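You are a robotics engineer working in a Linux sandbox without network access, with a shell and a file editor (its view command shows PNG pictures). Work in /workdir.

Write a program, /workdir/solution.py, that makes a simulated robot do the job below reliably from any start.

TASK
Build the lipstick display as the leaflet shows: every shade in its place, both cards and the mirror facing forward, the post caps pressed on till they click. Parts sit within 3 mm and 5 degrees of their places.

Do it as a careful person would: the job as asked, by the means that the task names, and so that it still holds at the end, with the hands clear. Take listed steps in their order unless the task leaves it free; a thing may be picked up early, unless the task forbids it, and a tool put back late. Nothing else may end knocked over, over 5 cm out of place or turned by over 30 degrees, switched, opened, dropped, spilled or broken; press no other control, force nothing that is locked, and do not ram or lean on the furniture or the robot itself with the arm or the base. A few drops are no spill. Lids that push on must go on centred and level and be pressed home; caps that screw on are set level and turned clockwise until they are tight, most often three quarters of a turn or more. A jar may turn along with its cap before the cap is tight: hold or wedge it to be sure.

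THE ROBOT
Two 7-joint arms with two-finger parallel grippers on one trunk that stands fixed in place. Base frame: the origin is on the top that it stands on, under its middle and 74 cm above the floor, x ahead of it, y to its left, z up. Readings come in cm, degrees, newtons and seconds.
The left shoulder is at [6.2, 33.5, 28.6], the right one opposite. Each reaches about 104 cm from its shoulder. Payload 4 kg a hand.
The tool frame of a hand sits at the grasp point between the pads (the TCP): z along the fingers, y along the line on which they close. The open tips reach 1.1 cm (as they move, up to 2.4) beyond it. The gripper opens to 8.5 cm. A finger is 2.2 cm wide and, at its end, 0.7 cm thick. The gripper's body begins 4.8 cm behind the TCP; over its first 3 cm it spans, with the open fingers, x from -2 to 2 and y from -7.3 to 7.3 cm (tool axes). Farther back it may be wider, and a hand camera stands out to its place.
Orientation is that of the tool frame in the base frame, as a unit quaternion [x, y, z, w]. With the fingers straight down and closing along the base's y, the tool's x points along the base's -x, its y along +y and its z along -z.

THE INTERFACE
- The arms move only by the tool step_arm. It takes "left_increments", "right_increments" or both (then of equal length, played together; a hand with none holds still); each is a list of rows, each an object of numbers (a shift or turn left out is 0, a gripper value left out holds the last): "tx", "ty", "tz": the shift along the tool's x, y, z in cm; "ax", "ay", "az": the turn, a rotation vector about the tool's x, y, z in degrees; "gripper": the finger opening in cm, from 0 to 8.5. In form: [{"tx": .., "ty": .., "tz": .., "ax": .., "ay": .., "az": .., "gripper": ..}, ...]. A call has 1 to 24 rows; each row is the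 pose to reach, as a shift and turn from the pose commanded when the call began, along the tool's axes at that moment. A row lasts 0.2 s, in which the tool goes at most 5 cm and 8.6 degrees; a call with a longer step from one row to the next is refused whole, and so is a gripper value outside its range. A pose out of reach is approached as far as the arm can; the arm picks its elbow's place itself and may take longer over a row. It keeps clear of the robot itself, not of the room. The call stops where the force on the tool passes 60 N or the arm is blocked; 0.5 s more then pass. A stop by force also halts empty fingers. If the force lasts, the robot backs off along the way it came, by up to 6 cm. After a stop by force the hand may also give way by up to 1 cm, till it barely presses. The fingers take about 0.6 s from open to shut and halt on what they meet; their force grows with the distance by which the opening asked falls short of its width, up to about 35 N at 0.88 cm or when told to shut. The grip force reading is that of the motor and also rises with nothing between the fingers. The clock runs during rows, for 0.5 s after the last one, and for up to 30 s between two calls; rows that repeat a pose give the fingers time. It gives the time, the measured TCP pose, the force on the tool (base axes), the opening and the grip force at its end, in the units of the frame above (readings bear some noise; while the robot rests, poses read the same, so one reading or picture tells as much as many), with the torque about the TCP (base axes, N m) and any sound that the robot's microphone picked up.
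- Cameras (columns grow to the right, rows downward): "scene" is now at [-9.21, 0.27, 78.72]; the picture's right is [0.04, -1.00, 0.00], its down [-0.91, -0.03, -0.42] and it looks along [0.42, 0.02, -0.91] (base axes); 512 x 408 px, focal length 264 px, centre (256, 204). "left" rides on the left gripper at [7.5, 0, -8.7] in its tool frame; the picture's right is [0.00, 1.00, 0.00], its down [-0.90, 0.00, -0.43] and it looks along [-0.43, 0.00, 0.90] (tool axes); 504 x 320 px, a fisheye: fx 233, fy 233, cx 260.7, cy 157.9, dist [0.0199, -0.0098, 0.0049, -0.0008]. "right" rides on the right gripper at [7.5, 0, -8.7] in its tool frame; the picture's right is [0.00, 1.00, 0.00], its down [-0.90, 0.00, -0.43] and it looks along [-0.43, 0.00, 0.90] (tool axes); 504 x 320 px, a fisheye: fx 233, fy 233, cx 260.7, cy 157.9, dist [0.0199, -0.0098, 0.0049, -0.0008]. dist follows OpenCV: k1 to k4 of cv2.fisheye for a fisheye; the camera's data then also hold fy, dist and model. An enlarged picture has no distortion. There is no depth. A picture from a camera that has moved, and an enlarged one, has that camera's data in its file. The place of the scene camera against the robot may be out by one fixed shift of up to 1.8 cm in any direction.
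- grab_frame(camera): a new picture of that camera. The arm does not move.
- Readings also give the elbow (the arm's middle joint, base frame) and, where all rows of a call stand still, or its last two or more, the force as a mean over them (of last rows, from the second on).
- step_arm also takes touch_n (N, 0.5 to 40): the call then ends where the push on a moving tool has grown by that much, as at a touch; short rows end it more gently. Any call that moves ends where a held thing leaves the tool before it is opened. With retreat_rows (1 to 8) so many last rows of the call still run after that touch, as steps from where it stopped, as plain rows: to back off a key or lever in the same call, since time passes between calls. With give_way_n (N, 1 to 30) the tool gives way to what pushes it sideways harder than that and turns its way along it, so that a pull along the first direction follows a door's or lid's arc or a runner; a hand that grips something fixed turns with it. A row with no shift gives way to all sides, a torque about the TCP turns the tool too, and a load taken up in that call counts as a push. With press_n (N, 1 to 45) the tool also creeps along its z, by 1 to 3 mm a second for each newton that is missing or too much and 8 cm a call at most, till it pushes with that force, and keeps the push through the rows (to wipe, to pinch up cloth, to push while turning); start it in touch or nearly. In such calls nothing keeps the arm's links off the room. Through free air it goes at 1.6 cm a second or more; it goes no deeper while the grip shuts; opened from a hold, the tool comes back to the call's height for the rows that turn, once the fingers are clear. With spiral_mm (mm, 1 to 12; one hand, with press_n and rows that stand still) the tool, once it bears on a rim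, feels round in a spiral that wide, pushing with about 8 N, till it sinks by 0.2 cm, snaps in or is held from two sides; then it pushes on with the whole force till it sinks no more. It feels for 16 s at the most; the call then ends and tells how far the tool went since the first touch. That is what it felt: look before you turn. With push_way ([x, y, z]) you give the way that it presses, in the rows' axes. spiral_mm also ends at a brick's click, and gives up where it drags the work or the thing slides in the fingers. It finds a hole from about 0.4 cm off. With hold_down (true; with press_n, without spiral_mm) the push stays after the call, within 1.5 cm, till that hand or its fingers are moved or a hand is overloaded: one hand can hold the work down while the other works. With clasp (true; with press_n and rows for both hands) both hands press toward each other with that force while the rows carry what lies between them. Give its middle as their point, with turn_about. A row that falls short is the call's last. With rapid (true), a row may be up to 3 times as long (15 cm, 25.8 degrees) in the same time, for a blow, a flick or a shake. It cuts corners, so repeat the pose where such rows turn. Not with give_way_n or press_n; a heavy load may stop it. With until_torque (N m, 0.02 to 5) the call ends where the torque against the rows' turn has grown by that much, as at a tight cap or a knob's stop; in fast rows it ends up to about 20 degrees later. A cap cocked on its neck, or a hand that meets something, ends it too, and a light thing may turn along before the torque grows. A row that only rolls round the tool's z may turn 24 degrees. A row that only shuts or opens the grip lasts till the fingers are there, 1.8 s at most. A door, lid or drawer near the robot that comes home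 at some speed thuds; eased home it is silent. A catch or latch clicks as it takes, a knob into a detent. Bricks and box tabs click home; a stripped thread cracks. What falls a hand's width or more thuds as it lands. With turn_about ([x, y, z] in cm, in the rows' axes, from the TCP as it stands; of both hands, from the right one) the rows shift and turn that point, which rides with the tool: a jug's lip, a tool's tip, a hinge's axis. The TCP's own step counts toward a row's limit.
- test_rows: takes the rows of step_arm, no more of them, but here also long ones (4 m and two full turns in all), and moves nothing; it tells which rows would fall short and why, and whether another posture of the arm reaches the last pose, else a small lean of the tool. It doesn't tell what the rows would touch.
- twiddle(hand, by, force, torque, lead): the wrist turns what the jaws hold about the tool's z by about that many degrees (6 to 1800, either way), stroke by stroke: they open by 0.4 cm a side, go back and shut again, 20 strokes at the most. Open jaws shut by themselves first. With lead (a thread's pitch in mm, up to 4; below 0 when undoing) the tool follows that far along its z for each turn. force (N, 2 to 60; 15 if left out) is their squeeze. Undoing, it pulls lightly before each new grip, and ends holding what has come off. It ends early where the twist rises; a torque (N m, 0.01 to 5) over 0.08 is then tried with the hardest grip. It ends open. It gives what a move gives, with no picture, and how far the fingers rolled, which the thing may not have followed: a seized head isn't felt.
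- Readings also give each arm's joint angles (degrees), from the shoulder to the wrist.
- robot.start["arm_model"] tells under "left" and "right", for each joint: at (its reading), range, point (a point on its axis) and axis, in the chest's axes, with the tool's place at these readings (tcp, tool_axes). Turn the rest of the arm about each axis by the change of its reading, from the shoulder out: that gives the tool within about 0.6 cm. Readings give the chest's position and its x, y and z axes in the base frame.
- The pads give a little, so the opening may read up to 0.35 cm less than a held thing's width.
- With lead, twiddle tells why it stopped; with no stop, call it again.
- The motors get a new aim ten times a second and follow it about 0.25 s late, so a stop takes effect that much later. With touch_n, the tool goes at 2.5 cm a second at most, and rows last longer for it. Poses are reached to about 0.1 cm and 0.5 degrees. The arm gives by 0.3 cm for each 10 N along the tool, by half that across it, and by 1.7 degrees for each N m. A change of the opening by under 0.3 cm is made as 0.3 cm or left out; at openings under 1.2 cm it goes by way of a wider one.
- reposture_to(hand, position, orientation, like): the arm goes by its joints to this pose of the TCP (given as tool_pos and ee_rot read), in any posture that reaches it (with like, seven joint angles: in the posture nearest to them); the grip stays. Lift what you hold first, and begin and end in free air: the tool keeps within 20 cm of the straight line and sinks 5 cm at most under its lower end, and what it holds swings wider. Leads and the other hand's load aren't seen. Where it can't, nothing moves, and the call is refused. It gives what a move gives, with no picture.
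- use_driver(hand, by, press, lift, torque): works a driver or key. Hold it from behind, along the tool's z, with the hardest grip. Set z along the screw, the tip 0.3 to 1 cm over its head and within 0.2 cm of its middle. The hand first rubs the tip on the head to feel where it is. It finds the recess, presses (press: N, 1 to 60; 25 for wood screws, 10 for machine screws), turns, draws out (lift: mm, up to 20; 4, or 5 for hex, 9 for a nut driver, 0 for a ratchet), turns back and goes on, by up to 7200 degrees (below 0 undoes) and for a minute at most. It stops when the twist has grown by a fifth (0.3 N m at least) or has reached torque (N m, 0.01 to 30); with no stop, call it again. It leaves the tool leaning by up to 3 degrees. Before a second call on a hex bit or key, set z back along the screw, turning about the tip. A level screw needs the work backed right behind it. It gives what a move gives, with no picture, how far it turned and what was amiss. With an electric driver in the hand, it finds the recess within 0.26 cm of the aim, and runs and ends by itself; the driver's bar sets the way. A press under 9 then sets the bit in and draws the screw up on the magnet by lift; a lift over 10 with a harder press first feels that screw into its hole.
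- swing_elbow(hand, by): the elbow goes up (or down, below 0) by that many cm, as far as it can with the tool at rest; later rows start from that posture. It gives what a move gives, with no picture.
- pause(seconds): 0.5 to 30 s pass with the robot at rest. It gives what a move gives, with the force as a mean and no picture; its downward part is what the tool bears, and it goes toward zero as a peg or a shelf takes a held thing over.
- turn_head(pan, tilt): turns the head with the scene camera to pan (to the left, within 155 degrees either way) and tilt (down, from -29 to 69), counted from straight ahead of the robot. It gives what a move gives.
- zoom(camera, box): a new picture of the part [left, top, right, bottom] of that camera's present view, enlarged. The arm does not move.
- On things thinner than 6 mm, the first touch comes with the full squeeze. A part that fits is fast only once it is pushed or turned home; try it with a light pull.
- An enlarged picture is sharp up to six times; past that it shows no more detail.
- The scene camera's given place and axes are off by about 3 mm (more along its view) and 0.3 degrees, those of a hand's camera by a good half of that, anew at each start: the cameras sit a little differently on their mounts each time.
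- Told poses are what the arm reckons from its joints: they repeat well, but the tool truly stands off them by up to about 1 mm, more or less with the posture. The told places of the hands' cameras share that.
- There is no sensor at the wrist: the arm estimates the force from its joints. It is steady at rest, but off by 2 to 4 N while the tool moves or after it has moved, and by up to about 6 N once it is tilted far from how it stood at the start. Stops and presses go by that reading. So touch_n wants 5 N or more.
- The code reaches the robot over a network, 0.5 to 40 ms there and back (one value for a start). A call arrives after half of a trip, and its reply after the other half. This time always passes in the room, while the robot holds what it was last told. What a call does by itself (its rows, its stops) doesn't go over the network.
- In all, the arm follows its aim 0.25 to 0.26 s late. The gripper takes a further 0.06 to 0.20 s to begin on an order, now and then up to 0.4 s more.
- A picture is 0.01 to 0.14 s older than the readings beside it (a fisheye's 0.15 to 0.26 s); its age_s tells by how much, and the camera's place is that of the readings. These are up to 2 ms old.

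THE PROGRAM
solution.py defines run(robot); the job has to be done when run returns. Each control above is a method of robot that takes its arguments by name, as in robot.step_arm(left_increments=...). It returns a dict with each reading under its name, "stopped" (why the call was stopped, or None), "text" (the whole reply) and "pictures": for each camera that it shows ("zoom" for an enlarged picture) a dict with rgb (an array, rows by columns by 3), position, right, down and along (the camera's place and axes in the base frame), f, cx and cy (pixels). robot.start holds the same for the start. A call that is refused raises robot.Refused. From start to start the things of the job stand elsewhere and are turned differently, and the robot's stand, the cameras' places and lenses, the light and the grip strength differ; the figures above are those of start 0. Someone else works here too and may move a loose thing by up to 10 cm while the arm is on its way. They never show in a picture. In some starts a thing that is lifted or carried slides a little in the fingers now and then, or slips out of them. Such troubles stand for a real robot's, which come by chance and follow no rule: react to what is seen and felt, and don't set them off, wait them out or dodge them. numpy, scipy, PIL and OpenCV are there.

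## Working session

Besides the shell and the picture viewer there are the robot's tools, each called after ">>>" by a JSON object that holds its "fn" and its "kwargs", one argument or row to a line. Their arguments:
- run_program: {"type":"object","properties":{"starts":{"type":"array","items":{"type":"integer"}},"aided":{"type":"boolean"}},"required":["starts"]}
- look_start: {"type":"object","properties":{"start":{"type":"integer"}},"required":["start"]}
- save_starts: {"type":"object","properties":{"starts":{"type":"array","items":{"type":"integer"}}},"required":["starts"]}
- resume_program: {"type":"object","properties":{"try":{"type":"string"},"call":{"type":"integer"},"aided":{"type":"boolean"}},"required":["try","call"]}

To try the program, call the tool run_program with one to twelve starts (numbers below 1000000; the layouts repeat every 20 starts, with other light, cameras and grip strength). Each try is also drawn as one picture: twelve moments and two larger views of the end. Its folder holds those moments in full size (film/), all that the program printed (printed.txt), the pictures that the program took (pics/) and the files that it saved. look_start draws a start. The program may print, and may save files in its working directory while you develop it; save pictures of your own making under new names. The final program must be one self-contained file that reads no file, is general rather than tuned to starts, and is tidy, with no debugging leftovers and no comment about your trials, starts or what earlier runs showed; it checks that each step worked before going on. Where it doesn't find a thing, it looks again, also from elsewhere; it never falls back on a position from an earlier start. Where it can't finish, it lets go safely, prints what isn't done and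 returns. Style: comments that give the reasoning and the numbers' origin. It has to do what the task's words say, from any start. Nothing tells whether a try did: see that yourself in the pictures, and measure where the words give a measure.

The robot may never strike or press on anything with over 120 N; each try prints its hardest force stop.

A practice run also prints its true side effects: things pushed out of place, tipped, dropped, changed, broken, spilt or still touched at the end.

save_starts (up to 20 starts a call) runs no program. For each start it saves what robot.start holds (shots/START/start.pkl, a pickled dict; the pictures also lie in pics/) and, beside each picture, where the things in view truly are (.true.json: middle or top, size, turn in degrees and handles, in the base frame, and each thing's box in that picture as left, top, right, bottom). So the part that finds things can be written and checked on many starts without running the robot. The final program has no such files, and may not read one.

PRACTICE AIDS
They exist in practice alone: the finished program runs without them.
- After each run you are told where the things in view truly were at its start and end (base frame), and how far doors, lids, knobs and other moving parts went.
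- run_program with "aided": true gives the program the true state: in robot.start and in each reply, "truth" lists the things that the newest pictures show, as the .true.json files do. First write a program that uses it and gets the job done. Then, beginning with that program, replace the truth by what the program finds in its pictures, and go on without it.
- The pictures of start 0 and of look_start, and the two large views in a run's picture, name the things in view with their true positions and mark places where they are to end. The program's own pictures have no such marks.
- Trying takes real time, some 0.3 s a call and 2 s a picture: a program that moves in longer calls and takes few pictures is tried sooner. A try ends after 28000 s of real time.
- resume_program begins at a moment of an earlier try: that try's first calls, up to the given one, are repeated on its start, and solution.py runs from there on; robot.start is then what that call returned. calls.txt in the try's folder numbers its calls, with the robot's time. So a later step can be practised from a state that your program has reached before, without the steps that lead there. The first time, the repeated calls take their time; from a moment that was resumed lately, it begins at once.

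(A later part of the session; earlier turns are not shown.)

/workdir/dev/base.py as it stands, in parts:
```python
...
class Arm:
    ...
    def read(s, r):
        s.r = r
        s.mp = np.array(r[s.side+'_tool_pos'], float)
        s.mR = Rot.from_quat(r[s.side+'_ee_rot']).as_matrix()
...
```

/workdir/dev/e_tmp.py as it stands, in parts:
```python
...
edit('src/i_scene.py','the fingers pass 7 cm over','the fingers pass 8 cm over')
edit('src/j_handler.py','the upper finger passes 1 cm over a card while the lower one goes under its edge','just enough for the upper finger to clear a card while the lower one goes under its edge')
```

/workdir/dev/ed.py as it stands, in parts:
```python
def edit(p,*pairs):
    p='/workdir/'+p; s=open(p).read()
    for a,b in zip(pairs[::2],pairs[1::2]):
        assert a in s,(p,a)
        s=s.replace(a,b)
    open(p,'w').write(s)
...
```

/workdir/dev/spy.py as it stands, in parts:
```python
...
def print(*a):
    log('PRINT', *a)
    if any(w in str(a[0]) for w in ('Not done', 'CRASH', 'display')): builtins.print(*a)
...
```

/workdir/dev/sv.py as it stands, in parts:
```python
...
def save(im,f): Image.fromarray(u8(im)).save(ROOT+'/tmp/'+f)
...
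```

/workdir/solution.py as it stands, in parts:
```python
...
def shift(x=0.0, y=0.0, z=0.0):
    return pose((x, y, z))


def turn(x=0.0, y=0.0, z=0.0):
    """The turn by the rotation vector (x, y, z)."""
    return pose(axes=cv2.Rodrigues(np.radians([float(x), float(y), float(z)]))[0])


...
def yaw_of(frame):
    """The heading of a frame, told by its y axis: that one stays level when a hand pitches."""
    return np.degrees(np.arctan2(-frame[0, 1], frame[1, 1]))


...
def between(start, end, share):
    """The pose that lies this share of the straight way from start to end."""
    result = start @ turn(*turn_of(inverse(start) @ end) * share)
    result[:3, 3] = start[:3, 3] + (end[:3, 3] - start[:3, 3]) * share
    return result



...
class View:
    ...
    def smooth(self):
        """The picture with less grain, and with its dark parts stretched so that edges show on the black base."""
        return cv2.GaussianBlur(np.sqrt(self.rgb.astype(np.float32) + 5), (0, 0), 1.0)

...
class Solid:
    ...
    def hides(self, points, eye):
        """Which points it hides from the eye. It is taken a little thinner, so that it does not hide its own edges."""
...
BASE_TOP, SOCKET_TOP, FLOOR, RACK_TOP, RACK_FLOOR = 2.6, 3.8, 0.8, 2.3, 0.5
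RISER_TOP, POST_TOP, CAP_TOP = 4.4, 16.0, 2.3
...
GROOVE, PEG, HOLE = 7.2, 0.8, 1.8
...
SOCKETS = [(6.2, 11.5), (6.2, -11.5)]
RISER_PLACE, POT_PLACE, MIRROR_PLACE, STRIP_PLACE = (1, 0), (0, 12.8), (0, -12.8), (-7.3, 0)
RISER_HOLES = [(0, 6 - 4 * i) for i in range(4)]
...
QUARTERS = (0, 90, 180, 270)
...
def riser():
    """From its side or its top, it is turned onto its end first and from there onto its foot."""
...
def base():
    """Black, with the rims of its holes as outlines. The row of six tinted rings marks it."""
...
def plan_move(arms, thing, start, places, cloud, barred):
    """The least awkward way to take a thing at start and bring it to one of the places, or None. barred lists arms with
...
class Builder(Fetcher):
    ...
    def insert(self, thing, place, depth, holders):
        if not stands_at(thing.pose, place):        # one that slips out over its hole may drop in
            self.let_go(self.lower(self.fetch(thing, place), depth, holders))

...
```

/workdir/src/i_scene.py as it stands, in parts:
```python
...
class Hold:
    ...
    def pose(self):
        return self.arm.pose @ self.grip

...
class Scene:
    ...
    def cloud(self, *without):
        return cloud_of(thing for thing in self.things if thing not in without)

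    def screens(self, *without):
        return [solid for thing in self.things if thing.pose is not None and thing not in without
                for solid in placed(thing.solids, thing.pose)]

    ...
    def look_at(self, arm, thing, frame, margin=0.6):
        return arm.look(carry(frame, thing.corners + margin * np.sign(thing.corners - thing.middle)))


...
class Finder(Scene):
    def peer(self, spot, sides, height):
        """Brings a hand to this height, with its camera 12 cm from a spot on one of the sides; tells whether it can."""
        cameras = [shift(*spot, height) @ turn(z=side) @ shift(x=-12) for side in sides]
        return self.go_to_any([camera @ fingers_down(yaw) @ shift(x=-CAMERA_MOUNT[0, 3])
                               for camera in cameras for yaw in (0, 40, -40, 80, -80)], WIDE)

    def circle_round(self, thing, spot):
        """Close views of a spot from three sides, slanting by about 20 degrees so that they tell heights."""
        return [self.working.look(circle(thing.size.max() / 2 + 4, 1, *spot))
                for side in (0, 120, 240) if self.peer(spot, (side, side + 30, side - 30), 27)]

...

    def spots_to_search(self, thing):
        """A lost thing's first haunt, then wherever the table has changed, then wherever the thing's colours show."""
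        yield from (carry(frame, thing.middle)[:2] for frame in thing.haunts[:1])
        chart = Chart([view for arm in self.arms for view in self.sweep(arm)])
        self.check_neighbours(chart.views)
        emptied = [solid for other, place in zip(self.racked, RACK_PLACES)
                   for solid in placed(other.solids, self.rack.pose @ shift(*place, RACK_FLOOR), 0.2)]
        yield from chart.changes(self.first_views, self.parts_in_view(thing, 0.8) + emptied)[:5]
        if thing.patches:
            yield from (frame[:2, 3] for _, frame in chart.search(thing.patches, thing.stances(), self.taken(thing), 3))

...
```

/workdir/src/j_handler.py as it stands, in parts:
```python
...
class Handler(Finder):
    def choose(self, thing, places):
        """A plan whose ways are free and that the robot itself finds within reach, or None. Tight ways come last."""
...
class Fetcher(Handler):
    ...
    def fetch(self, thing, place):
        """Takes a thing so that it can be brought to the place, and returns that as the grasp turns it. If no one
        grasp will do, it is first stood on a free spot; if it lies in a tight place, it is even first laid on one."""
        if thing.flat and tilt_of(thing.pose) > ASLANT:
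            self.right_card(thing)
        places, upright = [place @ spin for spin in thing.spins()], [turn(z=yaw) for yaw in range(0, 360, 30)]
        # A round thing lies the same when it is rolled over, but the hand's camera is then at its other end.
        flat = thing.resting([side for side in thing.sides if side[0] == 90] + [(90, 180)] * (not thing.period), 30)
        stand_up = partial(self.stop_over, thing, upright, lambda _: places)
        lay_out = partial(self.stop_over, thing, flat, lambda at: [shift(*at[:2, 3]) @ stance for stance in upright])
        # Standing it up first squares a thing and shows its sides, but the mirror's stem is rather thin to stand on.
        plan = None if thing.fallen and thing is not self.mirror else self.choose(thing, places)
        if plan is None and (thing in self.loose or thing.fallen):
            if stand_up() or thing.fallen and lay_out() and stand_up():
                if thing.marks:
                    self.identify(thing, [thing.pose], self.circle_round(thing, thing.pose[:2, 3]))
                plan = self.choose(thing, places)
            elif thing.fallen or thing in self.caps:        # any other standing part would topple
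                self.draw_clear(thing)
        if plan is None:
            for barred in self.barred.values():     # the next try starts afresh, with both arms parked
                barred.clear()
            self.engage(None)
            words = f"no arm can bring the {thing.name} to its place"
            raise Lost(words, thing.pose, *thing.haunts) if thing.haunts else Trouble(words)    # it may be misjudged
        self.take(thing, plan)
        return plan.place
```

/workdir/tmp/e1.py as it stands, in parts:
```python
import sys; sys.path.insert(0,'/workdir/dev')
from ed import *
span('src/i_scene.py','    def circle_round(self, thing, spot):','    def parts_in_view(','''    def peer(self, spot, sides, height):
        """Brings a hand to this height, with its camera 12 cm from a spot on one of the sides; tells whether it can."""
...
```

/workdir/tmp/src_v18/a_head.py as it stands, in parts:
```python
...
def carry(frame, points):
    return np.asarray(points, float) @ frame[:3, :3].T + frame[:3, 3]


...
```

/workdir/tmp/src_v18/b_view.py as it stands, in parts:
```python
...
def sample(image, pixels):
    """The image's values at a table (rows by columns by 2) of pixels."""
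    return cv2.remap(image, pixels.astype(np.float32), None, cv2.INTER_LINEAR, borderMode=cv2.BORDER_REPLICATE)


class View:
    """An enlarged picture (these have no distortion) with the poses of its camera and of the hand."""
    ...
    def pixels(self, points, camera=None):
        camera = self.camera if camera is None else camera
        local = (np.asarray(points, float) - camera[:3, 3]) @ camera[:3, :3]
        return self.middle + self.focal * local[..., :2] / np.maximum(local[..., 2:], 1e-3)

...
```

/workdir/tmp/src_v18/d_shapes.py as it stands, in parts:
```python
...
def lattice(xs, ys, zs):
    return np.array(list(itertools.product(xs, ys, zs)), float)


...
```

>>> {"fn": "run_program", "kwargs": {
  "starts": [90,89,80,75],
  "aided": true
}}

```text
start 90: the program ran to its end; ended at 402 s after 409 calls; force stops 0; side effects: none; picture: runs/074_start90/film.png
truly, at the start (base frame, cm): grooved post middle [42.0, 40.0, 8.9], turned -90.0 degrees; grooved post middle [42.0, 34.0, 8.9], turned -90.0 degrees; header card middle [46.3, 31.5, 4.0], turned -90.0 degrees; shade strip middle [37.7, 31.5, 2.4], turned -90.0 degrees; round mirror middle [42.0, 24.5, 6.6], turned -90.0 degrees; gloss riser middle [11.9, 19.7, 2.2], turned 169.0 degrees; wand pot middle [14.2, -3.3, 3.4], turned 41.0 degrees; red tester lipstick middle [14.9, -20.0, 3.6], turned -86.0 degrees; orange tester lipstick middle [28.4, -35.1, 3.6], turned -93.0 degrees; pink tester lipstick middle [36.0, -39.2, 3.6], turned -121.0 degrees; purple tester lipstick middle [19.4, -36.2, 3.6], turned -33.0 degrees; beige tester lipstick middle [18.1, -40.9, 3.6], turned 72.0 degrees; brown tester lipstick middle [34.4, -32.5, 3.6], turned 13.0 degrees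; pink tester gloss middle [42.7, -37.4, 3.9], turned -97.0 degrees; orange tester gloss middle [38.2, -44.4, 3.9], turned -101.0 degrees; red tester gloss middle [29.1, -28.1, 3.9], turned -56.0 degrees
truly, at the end (base frame, cm): grooved post middle [42.0, 40.0, 8.9], turned -90.0 degrees; grooved post middle [42.0, 34.0, 8.9], turned -90.0 degrees; header card middle [46.3, 31.5, 4.0], turned -90.0 degrees; shade strip middle [37.7, 31.5, 2.4], turned -90.0 degrees; round mirror middle [42.0, 24.5, 6.6], turned -90.0 degrees; gloss riser middle [11.9, 19.7, 2.2], turned 169.0 degrees; wand pot middle [14.2, -3.3, 3.4], turned 41.0 degrees; red tester lipstick middle [14.9, -20.0, 3.6], turned -86.0 degrees; orange tester lipstick middle [28.4, -35.1, 3.6], turned -93.0 degrees; pink tester lipstick middle [36.0, -39.2, 3.6], turned -121.0 degrees; purple tester lipstick middle [19.4, -36.2, 3.6], turned -33.0 degrees; beige tester lipstick middle [18.1, -40.9, 3.6], turned 72.0 degrees; brown tester lipstick middle [34.4, -32.5, 3.6], turned 13.0 degrees; pink tester gloss middle [42.7, -37.4, 3.9], turned -97.0 degrees; orange tester gloss middle [38.2, -44.4, 3.9], turned -101.0 degrees; red tester gloss middle [29.1, -28.1, 3.9], turned -56.0 degrees
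pink gloss 0 right 0.75 [ 0.01 -0.05  0.  ]
pink gloss 90 right 0.86 [-0.   -0.02  0.  ]
pink gloss 180 right 0.8 [-0.05 -0.04  0.  ]
pink gloss 270 right 0.8 [ 0.01 -0.05  0.  ]
orange gloss 0 right 0.82 [0.05 0.02 0.  ]
orange gloss 90 right 0.81 [0.05 0.01 0.  ]
orange gloss 180 right 0.85 [-0.01 -0.02  0.  ]
orange gloss 270 right 0.82 [ 0.03 -0.07  0.  ]
red gloss 0 right 0.85 [ 0.02 -0.    0.  ]
red gloss 90 right 0.8 [0.   0.02 0.  ]
red gloss 180 right 0.74 [-0.01 -0.07  0.  ]
red gloss 270 right 0.85 [ 0.01 -0.01  0.  ]
purple gloss 0 right 0.84 [-0.02  0.03  0.  ]
purple gloss 90 right 0.78 [-0.04  0.05  0.  ]
purple gloss 180 right 0.78 [-0.02  0.07  0.  ]
purple gloss 270 right 0.87 [-0.03  0.02  0.  ]

start 89: the program ran to its end; ended at 423 s after 414 calls; force stops 0; side effects: none; picture: runs/074_start89/film.png
truly, at the start (base frame, cm): grooved post middle [37.0, 35.0, 8.9], turned -90.0 degrees; grooved post middle [37.0, 29.0, 8.9], turned -90.0 degrees; header card middle [41.3, 26.5, 4.0], turned -90.0 degrees; shade strip middle [32.7, 26.5, 2.4], turned -90.0 degrees; round mirror middle [37.0, 19.5, 6.6], turned -90.0 degrees; gloss riser middle [11.1, 20.9, 2.2], turned -157.0 degrees; wand pot middle [47.4, 25.4, 3.4], turned -76.0 degrees; red tester lipstick middle [48.7, -10.9, 3.6], turned -50.0 degrees; orange tester lipstick middle [11.8, -3.5, 3.6], turned -123.0 degrees; pink tester lipstick middle [13.7, -27.4, 3.6], turned 43.0 degrees; purple tester lipstick middle [23.4, -46.3, 3.6], turned 13.0 degrees; beige tester lipstick middle [15.1, -44.7, 3.6], turned -1.0 degrees; brown tester lipstick middle [27.7, -36.1, 3.6], turned 11.0 degrees; pink tester gloss middle [36.9, -43.1, 3.9], turned -54.0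 degrees; orange tester gloss middle [26.5, -41.7, 3.9], turned -74.0 degrees; red tester gloss middle [39.9, -16.0, 3.9], turned -57.0 degrees
truly, at the end (base frame, cm): grooved post middle [37.0, 35.0, 8.9], turned -90.0 degrees; grooved post middle [37.0, 29.0, 8.9], turned -90.0 degrees; header card middle [41.3, 26.5, 4.0], turned -90.0 degrees; shade strip middle [32.7, 26.5, 2.4], turned -90.0 degrees; round mirror middle [37.0, 19.5, 6.6], turned -90.0 degrees; gloss riser middle [11.1, 20.9, 2.2], turned -157.0 degrees; wand pot middle [47.4, 25.4, 3.4], turned -76.0 degrees; red tester lipstick middle [48.7, -10.9, 3.6], turned -50.0 degrees; orange tester lipstick middle [11.8, -3.5, 3.6], turned -123.0 degrees; pink tester lipstick middle [13.7, -27.4, 3.6], turned 43.0 degrees; purple tester lipstick middle [23.4, -46.3, 3.6], turned 13.0 degrees; beige tester lipstick middle [15.1, -44.7, 3.6], turned -1.0 degrees; brown tester lipstick middle [27.7, -36.1, 3.6], turned 11.0 degrees; pink tester gloss middle [36.9, -43.1, 3.9], turned -54.0 degrees; orange tester gloss middle [26.5, -41.7, 3.9], turned -74.0 degrees; red tester gloss middle [39.9, -16.0, 3.9], turned -57.0 degrees
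pink gloss 0 right 0.81 [0.07 0.06 0.  ]
pink gloss 90 right 0.87 [0.03 0.07 0.  ]
pink gloss 180 right 0.82 [0.05 0.04 0.  ]
pink gloss 270 right 0.86 [0.07 0.04 0.  ]
orange gloss 0 right 0.86 [0.03 0.05 0.  ]
orange gloss 90 right 0.91 [0.06 0.04 0.  ]
orange gloss 180 right 0.82 [0.08 0.03 0.  ]
orange gloss 270 right 0.88 [0.07 0.03 0.  ]
red gloss 0 right 0.79 [-0.01  0.08  0.  ]
red gloss 90 right 0.78 [-0.05  0.06  0.  ]
red gloss 180 right 0.86 [-0.02  0.05  0.  ]
red gloss 270 right 0.87 [0.   0.07 0.  ]
purple gloss 0 right 0.8 [-0.   0.1  0. ]
purple gloss 90 right 0.87 [0.   0.11 0.  ]
purple gloss 180 right 0.87 [-0.03  0.09  0.  ]
purple gloss 270 right 0.83 [0.   0.09 0.  ]

start 80: the program ran to its end; ended at 398 s after 412 calls; force stops 0; side effects: none; picture: runs/074_start80/film.png
truly, at the start (base frame, cm): grooved post middle [42.0, 40.0, 8.9], turned -90.0 degrees; grooved post middle [42.0, 34.0, 8.9], turned -90.0 degrees; header card middle [46.3, 31.5, 4.0], turned -90.0 degrees; shade strip middle [37.7, 31.5, 2.4], turned -90.0 degrees; round mirror middle [42.0, 24.5, 6.6], turned -90.0 degrees; gloss riser middle [26.3, 33.0, 2.2], turned -62.0 degrees; wand pot middle [20.1, 47.5, 3.4], turned -1.0 degrees; red tester lipstick middle [8.1, -17.9, 3.6], turned -90.0 degrees; orange tester lipstick middle [23.0, -48.4, 3.6], turned -11.0 degrees; pink tester lipstick middle [7.7, -13.1, 3.6], turned 119.0 degrees; purple tester lipstick middle [27.7, -35.3, 3.6], turned 53.0 degrees; beige tester lipstick middle [20.1, -11.9, 3.6], turned -122.0 degrees; brown tester lipstick middle [22.9, -41.2, 3.6], turned -136.0 degrees; pink tester gloss middle [36.9, -38.8, 3.9], turned -94.0 degrees; orange tester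 gloss middle [41.7, -37.3, 3.9], turned -79.0 degrees; red tester gloss middle [36.6, -23.8, 3.9], turned -63.0 degrees
truly, at the end (base frame, cm): grooved post middle [42.0, 40.0, 8.9], turned -90.0 degrees; grooved post middle [42.0, 34.0, 8.9], turned -90.0 degrees; header card middle [46.3, 31.5, 4.0], turned -90.0 degrees; shade strip middle [37.7, 31.5, 2.4], turned -90.0 degrees; round mirror middle [42.0, 24.5, 6.6], turned -90.0 degrees; gloss riser middle [26.3, 33.0, 2.2], turned -62.0 degrees; wand pot middle [20.1, 47.5, 3.4], turned -1.0 degrees; red tester lipstick middle [8.1, -17.9, 3.6], turned -90.0 degrees; orange tester lipstick middle [23.0, -48.4, 3.6], turned -11.0 degrees; pink tester lipstick middle [7.7, -13.1, 3.6], turned 119.0 degrees; purple tester lipstick middle [27.7, -35.3, 3.6], turned 53.0 degrees; beige tester lipstick middle [20.1, -11.9, 3.6], turned -122.0 degrees; brown tester lipstick middle [22.9, -41.2, 3.6], turned -136.0 degrees; pink tester gloss middle [36.9, -38.8, 3.9], turned -94.0 degrees; orange tester gloss middle [41.7, -37.3, 3.9], turned -79.0 degrees; red tester gloss middle [36.6, -23.8, 3.9], turned -63.0 degrees
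pink gloss 0 right 0.71 [0.03 0.06 0.  ]
pink gloss 90 right 0.84 [-0.03  0.05  0.  ]
pink gloss 180 right 0.78 [0.01 0.03 0.  ]
pink gloss 270 right 0.78 [0.01 0.01 0.  ]
orange gloss 0 right 0.75 [-0.05  0.02  0.  ]
orange gloss 90 right 0.86 [-0.11  0.03  0.  ]
orange gloss 180 right 0.76 [-0.04  0.03  0.  ]
orange gloss 270 right 0.78 [-0.05  0.05  0.  ]
red gloss 0 right 0.8 [-0.03  0.06  0.  ]
red gloss 90 right 0.73 [-0.05  0.03  0.  ]
red gloss 180 right 0.84 [-0.03  0.02  0.  ]
red gloss 270 right 0.8 [-0. -0.  0.]
purple gloss 0 right 0.8 [-0.03  0.07  0.  ]
purple gloss 90 right 0.79 [-0.07  0.04  0.  ]
purple gloss 180 right 0.82 [-0.05  0.02  0.  ]
purple gloss 270 right 0.83 [-0.05  0.02  0.  ]

start 75: the program ran to its end; ended at 464 s after 433 calls; force stops 0; side effects: none; picture: runs/074_start75/film.png
truly, at the start (base frame, cm): grooved post middle [32.0, 40.0, 8.9], turned -90.0 degrees; grooved post middle [32.0, 34.0, 8.9], turned -90.0 degrees; header card middle [36.3, 31.5, 4.0], turned -90.0 degrees; shade strip middle [27.7, 31.5, 2.4], turned -90.0 degrees; round mirror middle [32.0, 24.5, 6.6], turned -90.0 degrees; gloss riser middle [45.0, 0.1, 2.2], turned -20.0 degrees; wand pot middle [44.3, 27.2, 3.4], turned 93.0 degrees; red tester lipstick middle [13.1, -29.5, 3.6], turned -103.0 degrees; orange tester lipstick middle [26.0, -22.0, 3.6], turned -79.0 degrees; pink tester lipstick middle [18.7, -25.8, 3.6], turned -148.0 degrees; purple tester lipstick middle [-0.9, -38.4, 3.6], turned 115.0 degrees; beige tester lipstick middle [18.9, -38.2, 3.6], turned -106.0 degrees; brown tester lipstick middle [24.9, -48.5, 3.6], turned 2.0 degrees; pink tester gloss middle [25.4, -36.8, 3.9], turned -59.0 degrees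; orange tester gloss middle [29.9, -43.9, 3.9], turned -84.0 degrees; red tester gloss middle [34.7, -13.3, 3.9], turned -82.0 degrees
truly, at the end (base frame, cm): grooved post middle [32.0, 40.0, 8.9], turned -90.0 degrees; grooved post middle [32.0, 34.0, 8.9], turned -90.0 degrees; header card middle [36.3, 31.5, 4.0], turned -90.0 degrees; shade strip middle [27.7, 31.5, 2.4], turned -90.0 degrees; round mirror middle [32.0, 24.5, 6.6], turned -90.0 degrees; gloss riser middle [45.0, 0.1, 2.2], turned -20.0 degrees; wand pot middle [44.3, 27.2, 3.4], turned 93.0 degrees; red tester lipstick middle [13.1, -29.5, 3.6], turned -103.0 degrees; orange tester lipstick middle [26.0, -22.0, 3.6], turned -79.0 degrees; pink tester lipstick middle [18.7, -25.8, 3.6], turned -148.0 degrees; purple tester lipstick middle [-0.9, -38.4, 3.6], turned 115.0 degrees; beige tester lipstick middle [18.9, -38.2, 3.6], turned -106.0 degrees; brown tester lipstick middle [24.9, -48.5, 3.6], turned 2.0 degrees; pink tester gloss middle [25.4, -36.8, 3.9], turned -59.0 degrees; orange tester gloss middle [29.9, -43.9, 3.9], turned -84.0 degrees; red tester gloss middle [34.7, -13.3, 3.9], turned -82.0 degrees
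pink gloss 0 right 0.73 [0.07 0.03 0.  ]
pink gloss 90 right 0.81 [0.   0.06 0.  ]
pink gloss 180 right 0.7 [0.03 0.05 0.  ]
pink gloss 270 right 0.74 [0.08 0.03 0.  ]
orange gloss 0 right 0.88 [0.12 0.05 0.  ]
orange gloss 90 right 0.87 [0.03 0.06 0.  ]
orange gloss 180 right 0.8 [-0.01  0.02  0.  ]
orange gloss 270 right 0.87 [ 0.08 -0.    0.  ]
red gloss 0 right 0.78 [0.07 0.09 0.  ]
red gloss 90 right 0.77 [-0.06  0.1   0.  ]
red gloss 180 right 0.88 [-0.07  0.03  0.  ]
red gloss 270 right 0.83 [-0.02  0.02  0.  ]
purple gloss 0 left 0.74 [0.11 0.13 0.  ]
purple gloss 90 right 0.82 [0.07 0.07 0.  ]
purple gloss 180 right 0.83 [0.04 0.06 0.  ]
purple gloss 270 right 0.78 [0.09 0.07 0.  ]
```

```bash
cd /workdir && cat > dev/pr1.py <<'EOF'
import pickle, glob, numpy as np, cv2
from PIL import Image
G={}; exec(open('/workdir/tmp/lib.py').read(),G); globals().update(G)
def load():
    for f in sorted(glob.glob('/workdir/runs/074_start*/faces.pkl')):
        for d in pickle.load(open(f,'rb')):
            v=View(dict(rgb=d['rgb'],f=d['focal'],cx=d['middle'][0]+.5,cy=d['middle'][1]+.5),d['camera'],d['hand'],d['opening'])
            yield f,d,v
if __name__=='__main__':
    rows=[];row=[]
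    for f,d,v in load():
        ys=np.arange(1.1,-1.1,-0.025); zs=np.arange(5.4,-0.2,-0.025)
        pts=np.array([[(-0.95,y,z) for y in ys] for z in zs])
        im=sample(v.rgb,v.pixels(carry(d['found'],pts)))
        row.append(im)
        if len(row)==16: rows.append(np.hstack(row)); row=[]
    a=np.vstack(rows); print(a.shape); Image.fromarray(np.clip(a*1.5,0,255).astype(np.uint8)).save('/workdir/tmp/a.png')
EOF
cat src/*.py > tmp/lib.py && python dev/pr1.py
```

```text
(896, 1408, 3)
```

View /workdir/tmp/a.png

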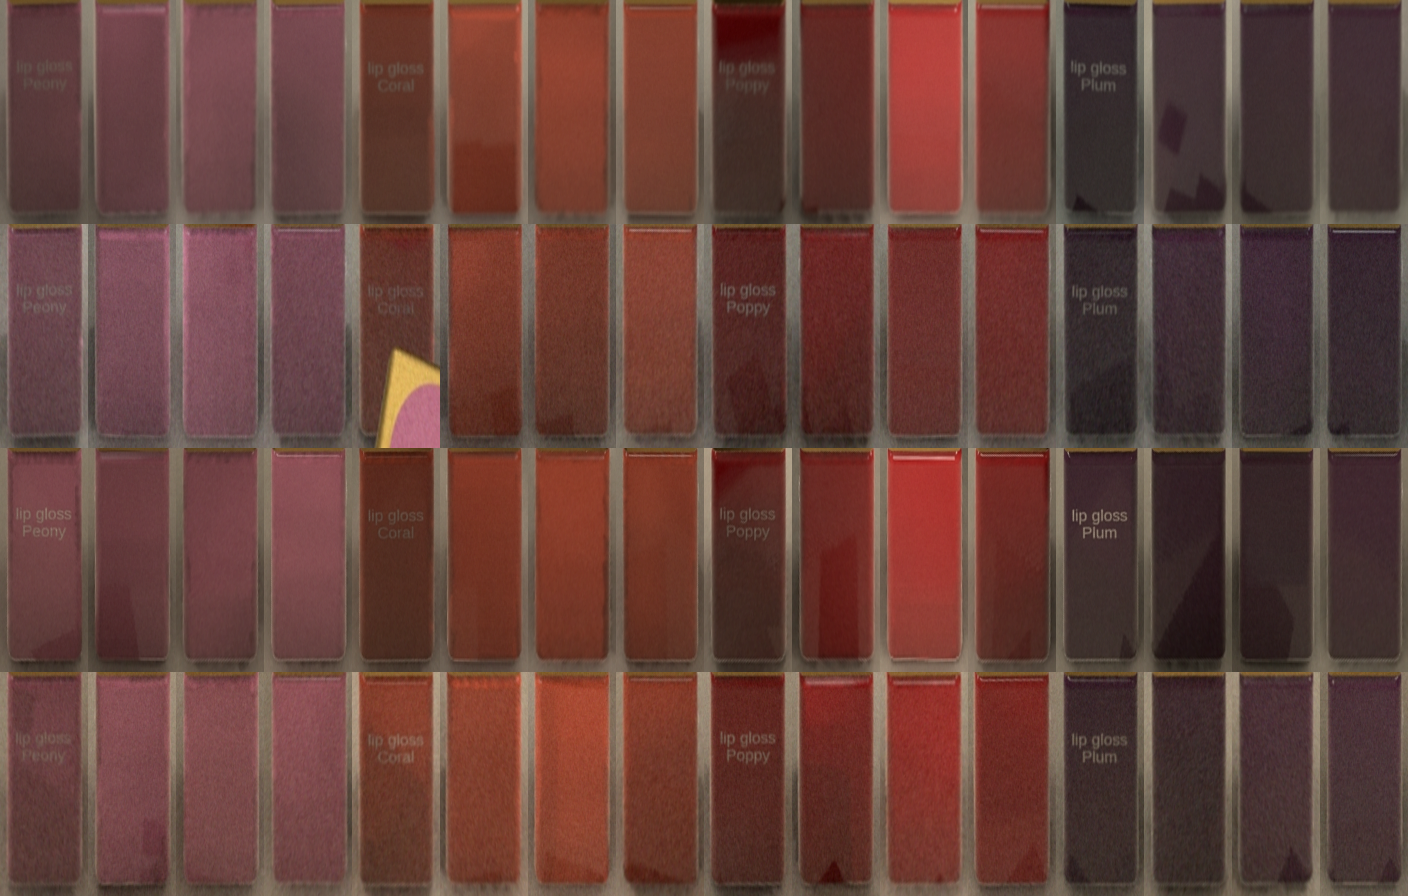

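```bash
cd /workdir && cat > dev/pr2.py <<'EOF'
from pr1 import *
def face(v,fr,z0,z1):
    ys=np.arange(-0.65,0.65,0.025); zs=np.arange(z0,z1,0.025)
    return sample(v.smooth,v.pixels(carry(fr,lattice([-0.95],ys,zs))).reshape(len(ys),len(zs),2))
def top(im,k=7): return cv2.morphologyEx(im,cv2.MORPH_TOPHAT,np.ones((k,k),np.uint8))
res={}
for f,d,v in load():
    for nm,fr in (('found',d['found']),('frame',d['frame'])):
        a=face(v,fr,3.1,3.95)[...,1].copy(); b=face(v,fr,4.05,4.9)[...,1].copy()
        for k in (5,7,9):
            res.setdefault((nm,'top',k),[]).append(top(a,k).mean())
            res.setdefault((nm,'ratio',k),[]).append(top(a,k).mean()/top(b,k).mean())
            res.setdefault((nm,'diff',k),[]).append(top(a,k).mean()-top(b,k).mean())
            res.setdefault((nm,'grain',k),[]).append(top(a,k).mean()/v.grain)
for k,r in res.items():
    r=np.array(r).reshape(-1,4)
    print(k,'print %.3f..%.3f blank %.3f..%.3f  min own ratio %.2f'%(r[:,0].min(),r[:,0].max(),r[:,1:].min(),r[:,1:].max(),(r[:,0]/np.abs(r[:,1:]).max(1)).min()))
EOF
cd dev && python pr2.py
```

```text
('found', 'top', 5) print 0.064..0.348 blank 0.012..0.071  min own ratio 1.38
('found', 'ratio', 5) print 1.681..11.293 blank 0.714..1.151  min own ratio 1.61
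('found', 'diff', 5) print 0.031..0.315 blank -0.009..0.006  min own ratio 4.51
('found', 'grain', 5) print 0.411..2.945 blank 0.119..0.405  min own ratio 1.24
('found', 'top', 7) print 0.099..0.457 blank 0.018..0.105  min own ratio 1.32
('found', 'ratio', 7) print 1.713..10.577 blank 0.786..1.162  min own ratio 1.69
('found', 'diff', 7) print 0.049..0.409 blank -0.018..0.007  min own ratio 7.78
('found', 'grain', 7) print 0.601..3.863 blank 0.176..0.579  min own ratio 1.19
('found', 'top', 9) print 0.141..0.583 blank 0.023..0.128  min own ratio 1.35
('found', 'ratio', 9) print 1.747..10.586 blank 0.709..1.157  min own ratio 1.63
('found', 'diff', 9) print 0.069..0.525 blank -0.027..0.014  min own ratio 7.61
('found', 'grain', 9) print 0.786..4.931 blank 0.220..0.722  min own ratio 1.22
('frame', 'top', 5) print 0.063..0.328 blank 0.013..0.070  min own ratio 1.34
('frame', 'ratio', 5) print 1.620..10.221 blank 0.776..1.187  min own ratio 1.75
('frame', 'diff', 5) print 0.031..0.296 blank -0.011..0.004  min own ratio 4.74
('frame', 'grain', 5) print 0.404..2.774 blank 0.122..0.405  min own ratio 1.20
('frame', 'top', 7) print 0.092..0.451 blank 0.019..0.109  min own ratio 1.30
('frame', 'ratio', 7) print 1.602..9.502 blank 0.743..1.291  min own ratio 1.63
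('frame', 'diff', 7) print 0.047..0.403 blank -0.015..0.012  min own ratio 5.04
('frame', 'grain', 7) print 0.581..3.809 blank 0.183..0.583  min own ratio 1.15
('frame', 'top', 9) print 0.131..0.592 blank 0.024..0.128  min own ratio 1.34
('frame', 'ratio', 9) print 1.677..9.929 blank 0.707..1.288  min own ratio 1.72
('frame', 'diff', 9) print 0.069..0.533 blank -0.021..0.016  min own ratio 6.88
('frame', 'grain', 9) print 0.759..5.008 blank 0.228..0.741  min own ratio 1.21
```

```bash
cd /workdir && grep -n "def " src/d_shapes.py src/f_fit.py src/g_search.py && grep -n "def hides" -A22 src/d_shapes.py; grep -n "screens" src/f_fit.py | head; sed -n 110,150p src/e_parts.py; grep -n "def lattice" -A6 src/*.py
```

```text
src/d_shapes.py:7:def circle(radius, z, x=0.0, y=0.0, count=12):
src/d_shapes.py:12:def lattice(xs, ys, zs):
src/d_shapes.py:16:def line(middle, way, half):
src/d_shapes.py:31:    def gaps(self, points):
src/d_shapes.py:39:    def hides(self, points, eye):
src/d_shapes.py:56:    def edges(self, eye):
src/d_shapes.py:62:    def box_edges(self, eye):
src/d_shapes.py:76:    def drum_edges(self, eye):
src/d_shapes.py:92:    def skin(self, spacing):
src/d_shapes.py:105:def box(depth, width, low, high, x=0.0, y=0.0, sharp=True, bevel=0.0):
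src/d_shapes.py:109:def drum(diameter, low, high, x=0.0, y=0.0, sharp=True, bevel=0.0):
src/d_shapes.py:113:def placed(solids, frame, grown=0.0):
src/f_fit.py:7:def moved(frame, change):
src/f_fit.py:16:    def __init__(self, view, solids, frame, reach, screens=()):
src/f_fit.py:40:    def offsets(self, frame, camera=None):
src/f_fit.py:44:    def match(self, frame, window):
src/f_fit.py:53:    def misses(self, frame, camera=None):
src/f_fit.py:58:def fit(solids, frame, views, reach, screens=()):
src/f_fit.py:65:    def changed(numbers):
src/f_fit.py:102:def support(solids, frame, views, screens):
src/g_search.py:10:def table_colour(view):
src/g_search.py:20:def likeness(view, colour):
src/g_search.py:48:def agreement(thing, frame, views, screens):
src/g_search.py:68:    def __init__(self, views, low=TABLE_LOW, high=TABLE_HIGH):
src/g_search.py:73:    def spread(self, view, image, height=PLANE):
src/g_search.py:80:    def layer(self, colour, height):
src/g_search.py:87:    def score(self, patches, stance):
src/g_search.py:99:    def search(self, patches, stances, taken=(), count=1):
src/g_search.py:111:    def slopes(self, view, height=PLANE):
src/g_search.py:118:    def changes(self, earlier, known):
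src/g_search.py:133:def scan(solids, stances, views, spot, known):
39:    def hides(self, points, eye):
40-        """Which points it hides from the eye. It is taken a little thinner, so that it does not hide its own edges."""
41-        half = self.half - 0.04 - 0.3 * self.bevel
42-        if half.min() <= 0:
43-            return np.zeros(len(points), bool)
44-        start = carry(inverse(self.frame), points)
45-        way = carry(inverse(self.frame), eye) - start + 1e-9
46-        ends = np.sort([(-half - start) / way, (half - start) / way], axis=0)
47-        enter, leave = ends[0].max(-1), ends[1].min(-1)
48-        if self.shape == "drum":
49-            square = (way[:, :2] ** 2).sum(-1)
50-            middle = -(start * way)[:, :2].sum(-1) / square
51-            chord = middle ** 2 - ((start[:, :2] ** 2).sum(-1) - half[0] ** 2) / square
52-            chord = np.sign(chord) * np.sqrt(np.abs(chord))
53-            enter, leave = np.maximum(enter, middle - chord), np.minimum(leave, middle + chord)
54-        return np.maximum(enter, 0) < np.minimum(leave, 1)
55-
56-    def edges(self, eye):
57-        """Points on the edges that face the eye, and for each the way to the next one along its edge."""
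58-        pieces = (self.box_edges if self.shape == "box" else self.drum_edges)(carry(inverse(self.frame), eye))
59-        points, ways = map(np.vstack, zip(*pieces, np.zeros((2, 0, 3))))
60-        return carry(self.frame, points), ways @ self.frame[:3, :3].T
61-
16:    def __init__(self, view, solids, frame, reach, screens=()):
24:        for solid in placed(solids, frame) + view.fingers + list(screens):
58:def fit(solids, frame, views, reach, screens=()):
72:    seen = [edges for edges in (Edges(view, solids, frame, span, screens) for view in views) if len(edges.points)]
91:        seen = [edges for edges in (Edges(view, solids, frame, 0.2, screens) for view in views) if len(edges.points)]
102:def support(solids, frame, views, screens):
104:    seen = [edges for edges in (Edges(view, solids, frame, 0.2, screens) for view in views) if len(edges.points)]

    @cached_property
    def size(self):
        return np.ptp(self.corners, axis=0)

    @cached_property
    def spine(self):
        """Which of its axes is the longest, or the one that it is round about."""
        return np.argmax(self.size) if self.period else 2

    @property
    def flat(self):
        return self.size[0] < 0.5

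    @property
    def fallen(self):
        return lies(self.pose)

    def grasps_at(self, frame):
        return self.low_grasps if lies(frame) else self.grasps

    def stances(self):
        """How it can stand with its middle over the origin."""
        step = 15 if self.period == 90 else 5
        return [turn(z=yaw) for yaw in np.arange(-self.period / 2, self.period / 2, step)] or [np.eye(4)]

    def resting(self, sides, step):
        """How it can rest on these sides with its middle over the origin."""
        frames = [turn(y=tilt) @ turn(z=roll) @ shift(*-self.middle) for tilt, roll in sides]
        frames = [shift(z=-carry(frame, self.skin)[:, 2].min()) @ frame for frame in frames]
        yaws = np.arange(-90, 90 if self.flat else 270, step)       # print aside, half a turn leaves a card the same
        return [turn(z=yaw) @ frame
                for frame in frames for yaw in (yaws if self.period or abs(frame[2, 2]) < 0.99 else [0])]

    def flipped(self, *axis):
        """Half a turn about this axis through the middle of its body."""
        return self.solids[0].frame @ turn(*np.multiply(axis, 180)) @ inverse(self.solids[0].frame)

    def spins(self):
        """The turns that make no difference to how it is held or placed."""
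        return [turn(z=yaw) for yaw in range(0, 360, {0: 15, 180: 180}.get(self.period, 360))]
src/d_shapes.py:12:def lattice(xs, ys, zs):
src/d_shapes.py-13-    return np.array(list(itertools.product(xs, ys, zs)), float)
src/d_shapes.py-14-
src/d_shapes.py-15-
src/d_shapes.py-16-def line(middle, way, half):
src/d_shapes.py-17-    """Points along an edge, short of its rounded corners, and the way from each to the next."""
src/d_shapes.py-18-    reach = max(half - 0.15, half / 3)
```

```bash
cd /workdir && cat > tmp/e2.py <<'EOF'
import sys; sys.path.insert(0,'/workdir/dev')
from ed import *
edit('src/i_scene.py','''        """Brings a hand to this height, with its camera 12 cm from a spot on one of the sides; tells whether it can."""''',
'''        """Brings a hand to this height, its camera 12 cm from a spot on one of the sides; tells whether it can."""''',
'''    def spots_to_search(self, thing):''','''    def lettering(self, gloss, frame):
        """How much more a gloss's face shows fine light strokes where its name would be, 3.1 to 3.95 cm up, than just
        above that: 1.6 times or more if the name is there, 1.3 at most if not. A face out of sight lies in between."""
        bands = [carry(frame, lattice([-0.95], np.linspace(-0.65, 0.65, 53), np.linspace(low, low + 0.85, 35)))
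                 for low in (3.1, 4.05)]
        if self.peer(frame[:2, 3], [yaw_of(frame)], frame[2, 3] + 13.5):
            view = self.look_at(self.working, gloss, frame)
            if not any(solid.hides(np.vstack(bands), view.eye).any() for solid in self.screens(gloss) + view.fingers):
                greens = (sample(view.smooth[..., 1], view.pixels(band).reshape(53, 35, 2)) for band in bands)
                name, blank = (cv2.morphologyEx(green, cv2.MORPH_TOPHAT, np.ones((7, 7))).mean() for green in greens)
                return name / (blank + 1e-6)
        return 1.45

    def find_front(self, thing):
        """The glosses stand ready with their names toward the robot, as the leaflet shows them. One that has been lost
        may have turned, so each of its faces is looked at."""
        if thing in self.glosses and thing.haunts:
            thing.pose = max((thing.pose @ turn(z=yaw) for yaw in QUARTERS), key=partial(self.lettering, thing))

    def spots_to_search(self, thing):''')
edit('src/j_handler.py','''        plan = None if thing.fallen and thing is not self.mirror else self.choose(thing, places)
''','''        plan = None
        if not thing.fallen or thing is self.mirror:
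            self.find_front(thing)
            plan = self.choose(thing, places)
''','''self.circle_round(thing, thing.pose[:2, 3]))
                plan = self.choose''','''self.circle_round(thing, thing.pose[:2, 3]))
                self.find_front(thing)
                plan = self.choose''')
EOF
python tmp/e2.py && cat src/*.py > solution.py && cp solution.py tmp/lib.py && awk 'length>120' solution.py && python -m py_compile solution.py
cat > dev/pr3.py <<'EOF'
from pr1 import *
import time
st=pickle.load(open('/workdir/shots/0/start.pkl','rb'))
class R: start=st
B=Builder(R); r=[]; seen=set()
for f,d,v in load():
    for t,p in zip(B.things,d['others']): t.pose=p
    g=[t for t in B.glosses if t.name==d['name']][0]
    B.peer=lambda *a: True; B.look_at=lambda *a: v
    r.append(B.lettering(g,d['frame']))
    if f not in seen and d['q']==0:
        seen.add(f)
        # dry planning with the upper parts built and each gloss turned by each quarter
        for p,s,y in zip(B.posts,SOCKETS,(0,180)): p.pose=B.base.pose@shift(*s,FLOOR)@turn(z=y)
        B.header.pose=B.base.pose@shift(6.2,0,FLOOR+POST_TOP-GROOVE); B.riser.pose=B.base.pose@shift(*RISER_PLACE,FLOOR)
        for c,p in zip(B.caps,B.posts): c.pose=p.pose@shift(z=POST_TOP)
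        for g,h in zip(B.glosses,RISER_HOLES):
            place=B.riser.pose@shift(*h,RISER_TOP-HOLE)
            ps=[plan_move(B.arms,g,g.pose@turn(z=q),[place],B.cloud(g),[]) for q in QUARTERS]
            print(f[-20:-10],g.name,[p and (p.arm.side,round(p.cost,1)) for p in ps])
            g.pose=place
print(np.array(r).reshape(-1,4).round(2))
EOF
cd dev && time python pr3.py
```

```text
74_start75 pink gloss [('right', np.float64(2.9)), ('right', np.float64(2.7)), ('right', np.float64(2.2)), ('left', np.float64(3.7))]
74_start75 orange gloss [('right', np.float64(4.0)), ('right', np.float64(3.5)), ('right', np.float64(3.5)), ('right', np.float64(3.8))]
74_start75 red gloss [('left', np.float64(6.3)), ('right', np.float64(5.3)), ('right', np.float64(4.9)), ('right', np.float64(6.8))]
74_start75 purple gloss [('left', np.float64(4.9)), ('left', np.float64(5.1)), ('right', np.float64(3.8)), ('right', np.float64(4.3))]
74_start80 pink gloss [('right', np.float64(2.3)), ('right', np.float64(2.9)), ('right', np.float64(2.0)), ('right', np.float64(2.9))]
74_start80 orange gloss [('right', np.float64(4.2)), ('right', np.float64(4.0)), ('right', np.float64(3.8)), ('right', np.float64(4.1))]
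74_start80 red gloss [('right', np.float64(4.0)), ('right', np.float64(3.9)), ('right', np.float64(3.7)), ('right', np.float64(4.0))]
74_start80 purple gloss [('right', np.float64(4.3)), ('right', np.float64(3.8)), ('right', np.float64(3.6)), ('right', np.float64(3.9))]
74_start89 pink gloss [('right', np.float64(2.2)), ('right', np.float64(1.9)), ('right', np.float64(1.9)), ('right', np.float64(2.3))]
74_start89 orange gloss [('right', np.float64(4.8)), ('right', np.float64(4.0)), ('right', np.float64(4.0)), ('right', np.float64(4.7))]
74_start89 red gloss [('right', np.float64(5.9)), ('right', np.float64(5.3)), ('right', np.float64(4.6)), ('right', np.float64(6.1))]
74_start89 purple gloss [('right', np.float64(3.8)), ('right', np.float64(3.8)), ('right', np.float64(3.5)), ('right', np.float64(3.7))]
74_start90 pink gloss [('right', np.float64(2.5)), ('right', np.float64(2.3)), ('right', np.float64(2.1)), ('right', np.float64(2.3))]
74_start90 orange gloss [('right', np.float64(4.1)), ('right', np.float64(4.0)), ('right', np.float64(3.8)), ('right', np.float64(4.0))]
74_start90 red gloss [('left', np.float64(4.8)), ('right', np.float64(4.2)), ('right', np.float64(4.1)), ('right', np.float64(4.7))]
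74_start90 purple gloss [('right', np.float64(4.1)), ('right', np.float64(4.1)), ('right', np.float64(3.8)), ('right', np.float64(3.7))]
[[3.06 0.97 0.84 0.87]
 [3.69 1.15 1.01 0.97]
 [1.64 0.94 0.79 0.82]
 [4.29 0.91 1.   1.02]
 [1.74 1.03 0.89 0.9 ]
 [1.68 1.02 1.01 0.97]
 [2.75 1.02 0.88 0.84]
 [2.36 0.95 0.95 0.97]
 [4.56 0.82 0.73 0.93]
 [4.25 0.98 0.84 0.98]
 [8.73 1.   0.92 1.23]
 [9.29 1.   0.9  0.92]
 [1.88 0.89 0.96 0.96]
 [2.47 0.97 1.05 0.86]
 [3.5  0.89 1.08 1.11]
 [3.38 1.03 0.97 0.88]]
real	0m7.952s
user	0m8.025s
sys	0m0.128s
```

```bash
cd /workdir && mkdir -p tmp/src_v19 && cp src/*.py tmp/src_v19/ && md5sum solution.py && diff <(cat tmp/src_v18/*.py) solution.py
```

```text
a625b20542b932ba576b091e965eeede  solution.py
1553a1554,1559
>     def peer(self, spot, sides, height):
>         """Brings a hand to this height, its camera 12 cm from a spot on one of the sides; tells whether it can."""
>         cameras = [shift(*spot, height) @ turn(z=side) @ shift(x=-12) for side in sides]
>         return self.go_to_any([camera @ fingers_down(yaw) @ shift(x=-CAMERA_MOUNT[0, 3])
>                                for camera in cameras for yaw in (0, 40, -40, 80, -80)], WIDE)
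> 
1556,1562c1562,1563
<         views, reach = [], thing.size.max() / 2 + 4
<         for side in (0, 120, 240):
<             cameras = [shift(*spot, 27) @ turn(z=side + aside) @ shift(x=-12) for aside in (0, 30, -30)]
<             if self.go_to_any([camera @ fingers_down(yaw) @ shift(x=-CAMERA_MOUNT[0, 3])
<                                for camera in cameras for yaw in (0, 40, -40, 80, -80)], WIDE):
<                 views.append(self.working.look(circle(reach, 1, *spot)))
<         return views
---
>         return [self.working.look(circle(thing.size.max() / 2 + 4, 1, *spot))
>                 for side in (0, 120, 240) if self.peer(spot, (side, side + 30, side - 30), 27)]
1621a1623,1641
>     def lettering(self, gloss, frame):
>         """How much more a gloss's face shows fine light strokes where its name would be, 3.1 to 3.95 cm up, than just
>         above that: 1.6 times or more if the name is there, 1.3 at most if not. A face out of sight lies in between."""
>         bands = [carry(frame, lattice([-0.95], np.linspace(-0.65, 0.65, 53), np.linspace(low, low + 0.85, 35)))
>                  for low in (3.1, 4.05)]
>         if self.peer(frame[:2, 3], [yaw_of(frame)], frame[2, 3] + 13.5):
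>             view = self.look_at(self.working, gloss, frame)
>             if not any(solid.hides(np.vstack(bands), view.eye).any() for solid in self.screens(gloss) + view.fingers):
>                 greens = (sample(view.smooth[..., 1], view.pixels(band).reshape(53, 35, 2)) for band in bands)
>                 name, blank = (cv2.morphologyEx(green, cv2.MORPH_TOPHAT, np.ones((7, 7))).mean() for green in greens)
>                 return name / (blank + 1e-6)
>         return 1.45
> 
>     def find_front(self, thing):
>         """The glosses stand ready with their names toward the robot, as the leaflet shows them. One that has been lost
>         may have turned, so each of its faces is looked at."""
>         if thing in self.glosses and thing.haunts:
>             thing.pose = max((thing.pose @ turn(z=yaw) for yaw in QUARTERS), key=partial(self.lettering, thing))
> 
2036c2056,2059
<         plan = None if thing.fallen and thing is not self.mirror else self.choose(thing, places)
---
>         plan = None
>         if not thing.fallen or thing is self.mirror:
>             self.find_front(thing)
>             plan = self.choose(thing, places)
2040a2064
>                 self.find_front(thing)
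```

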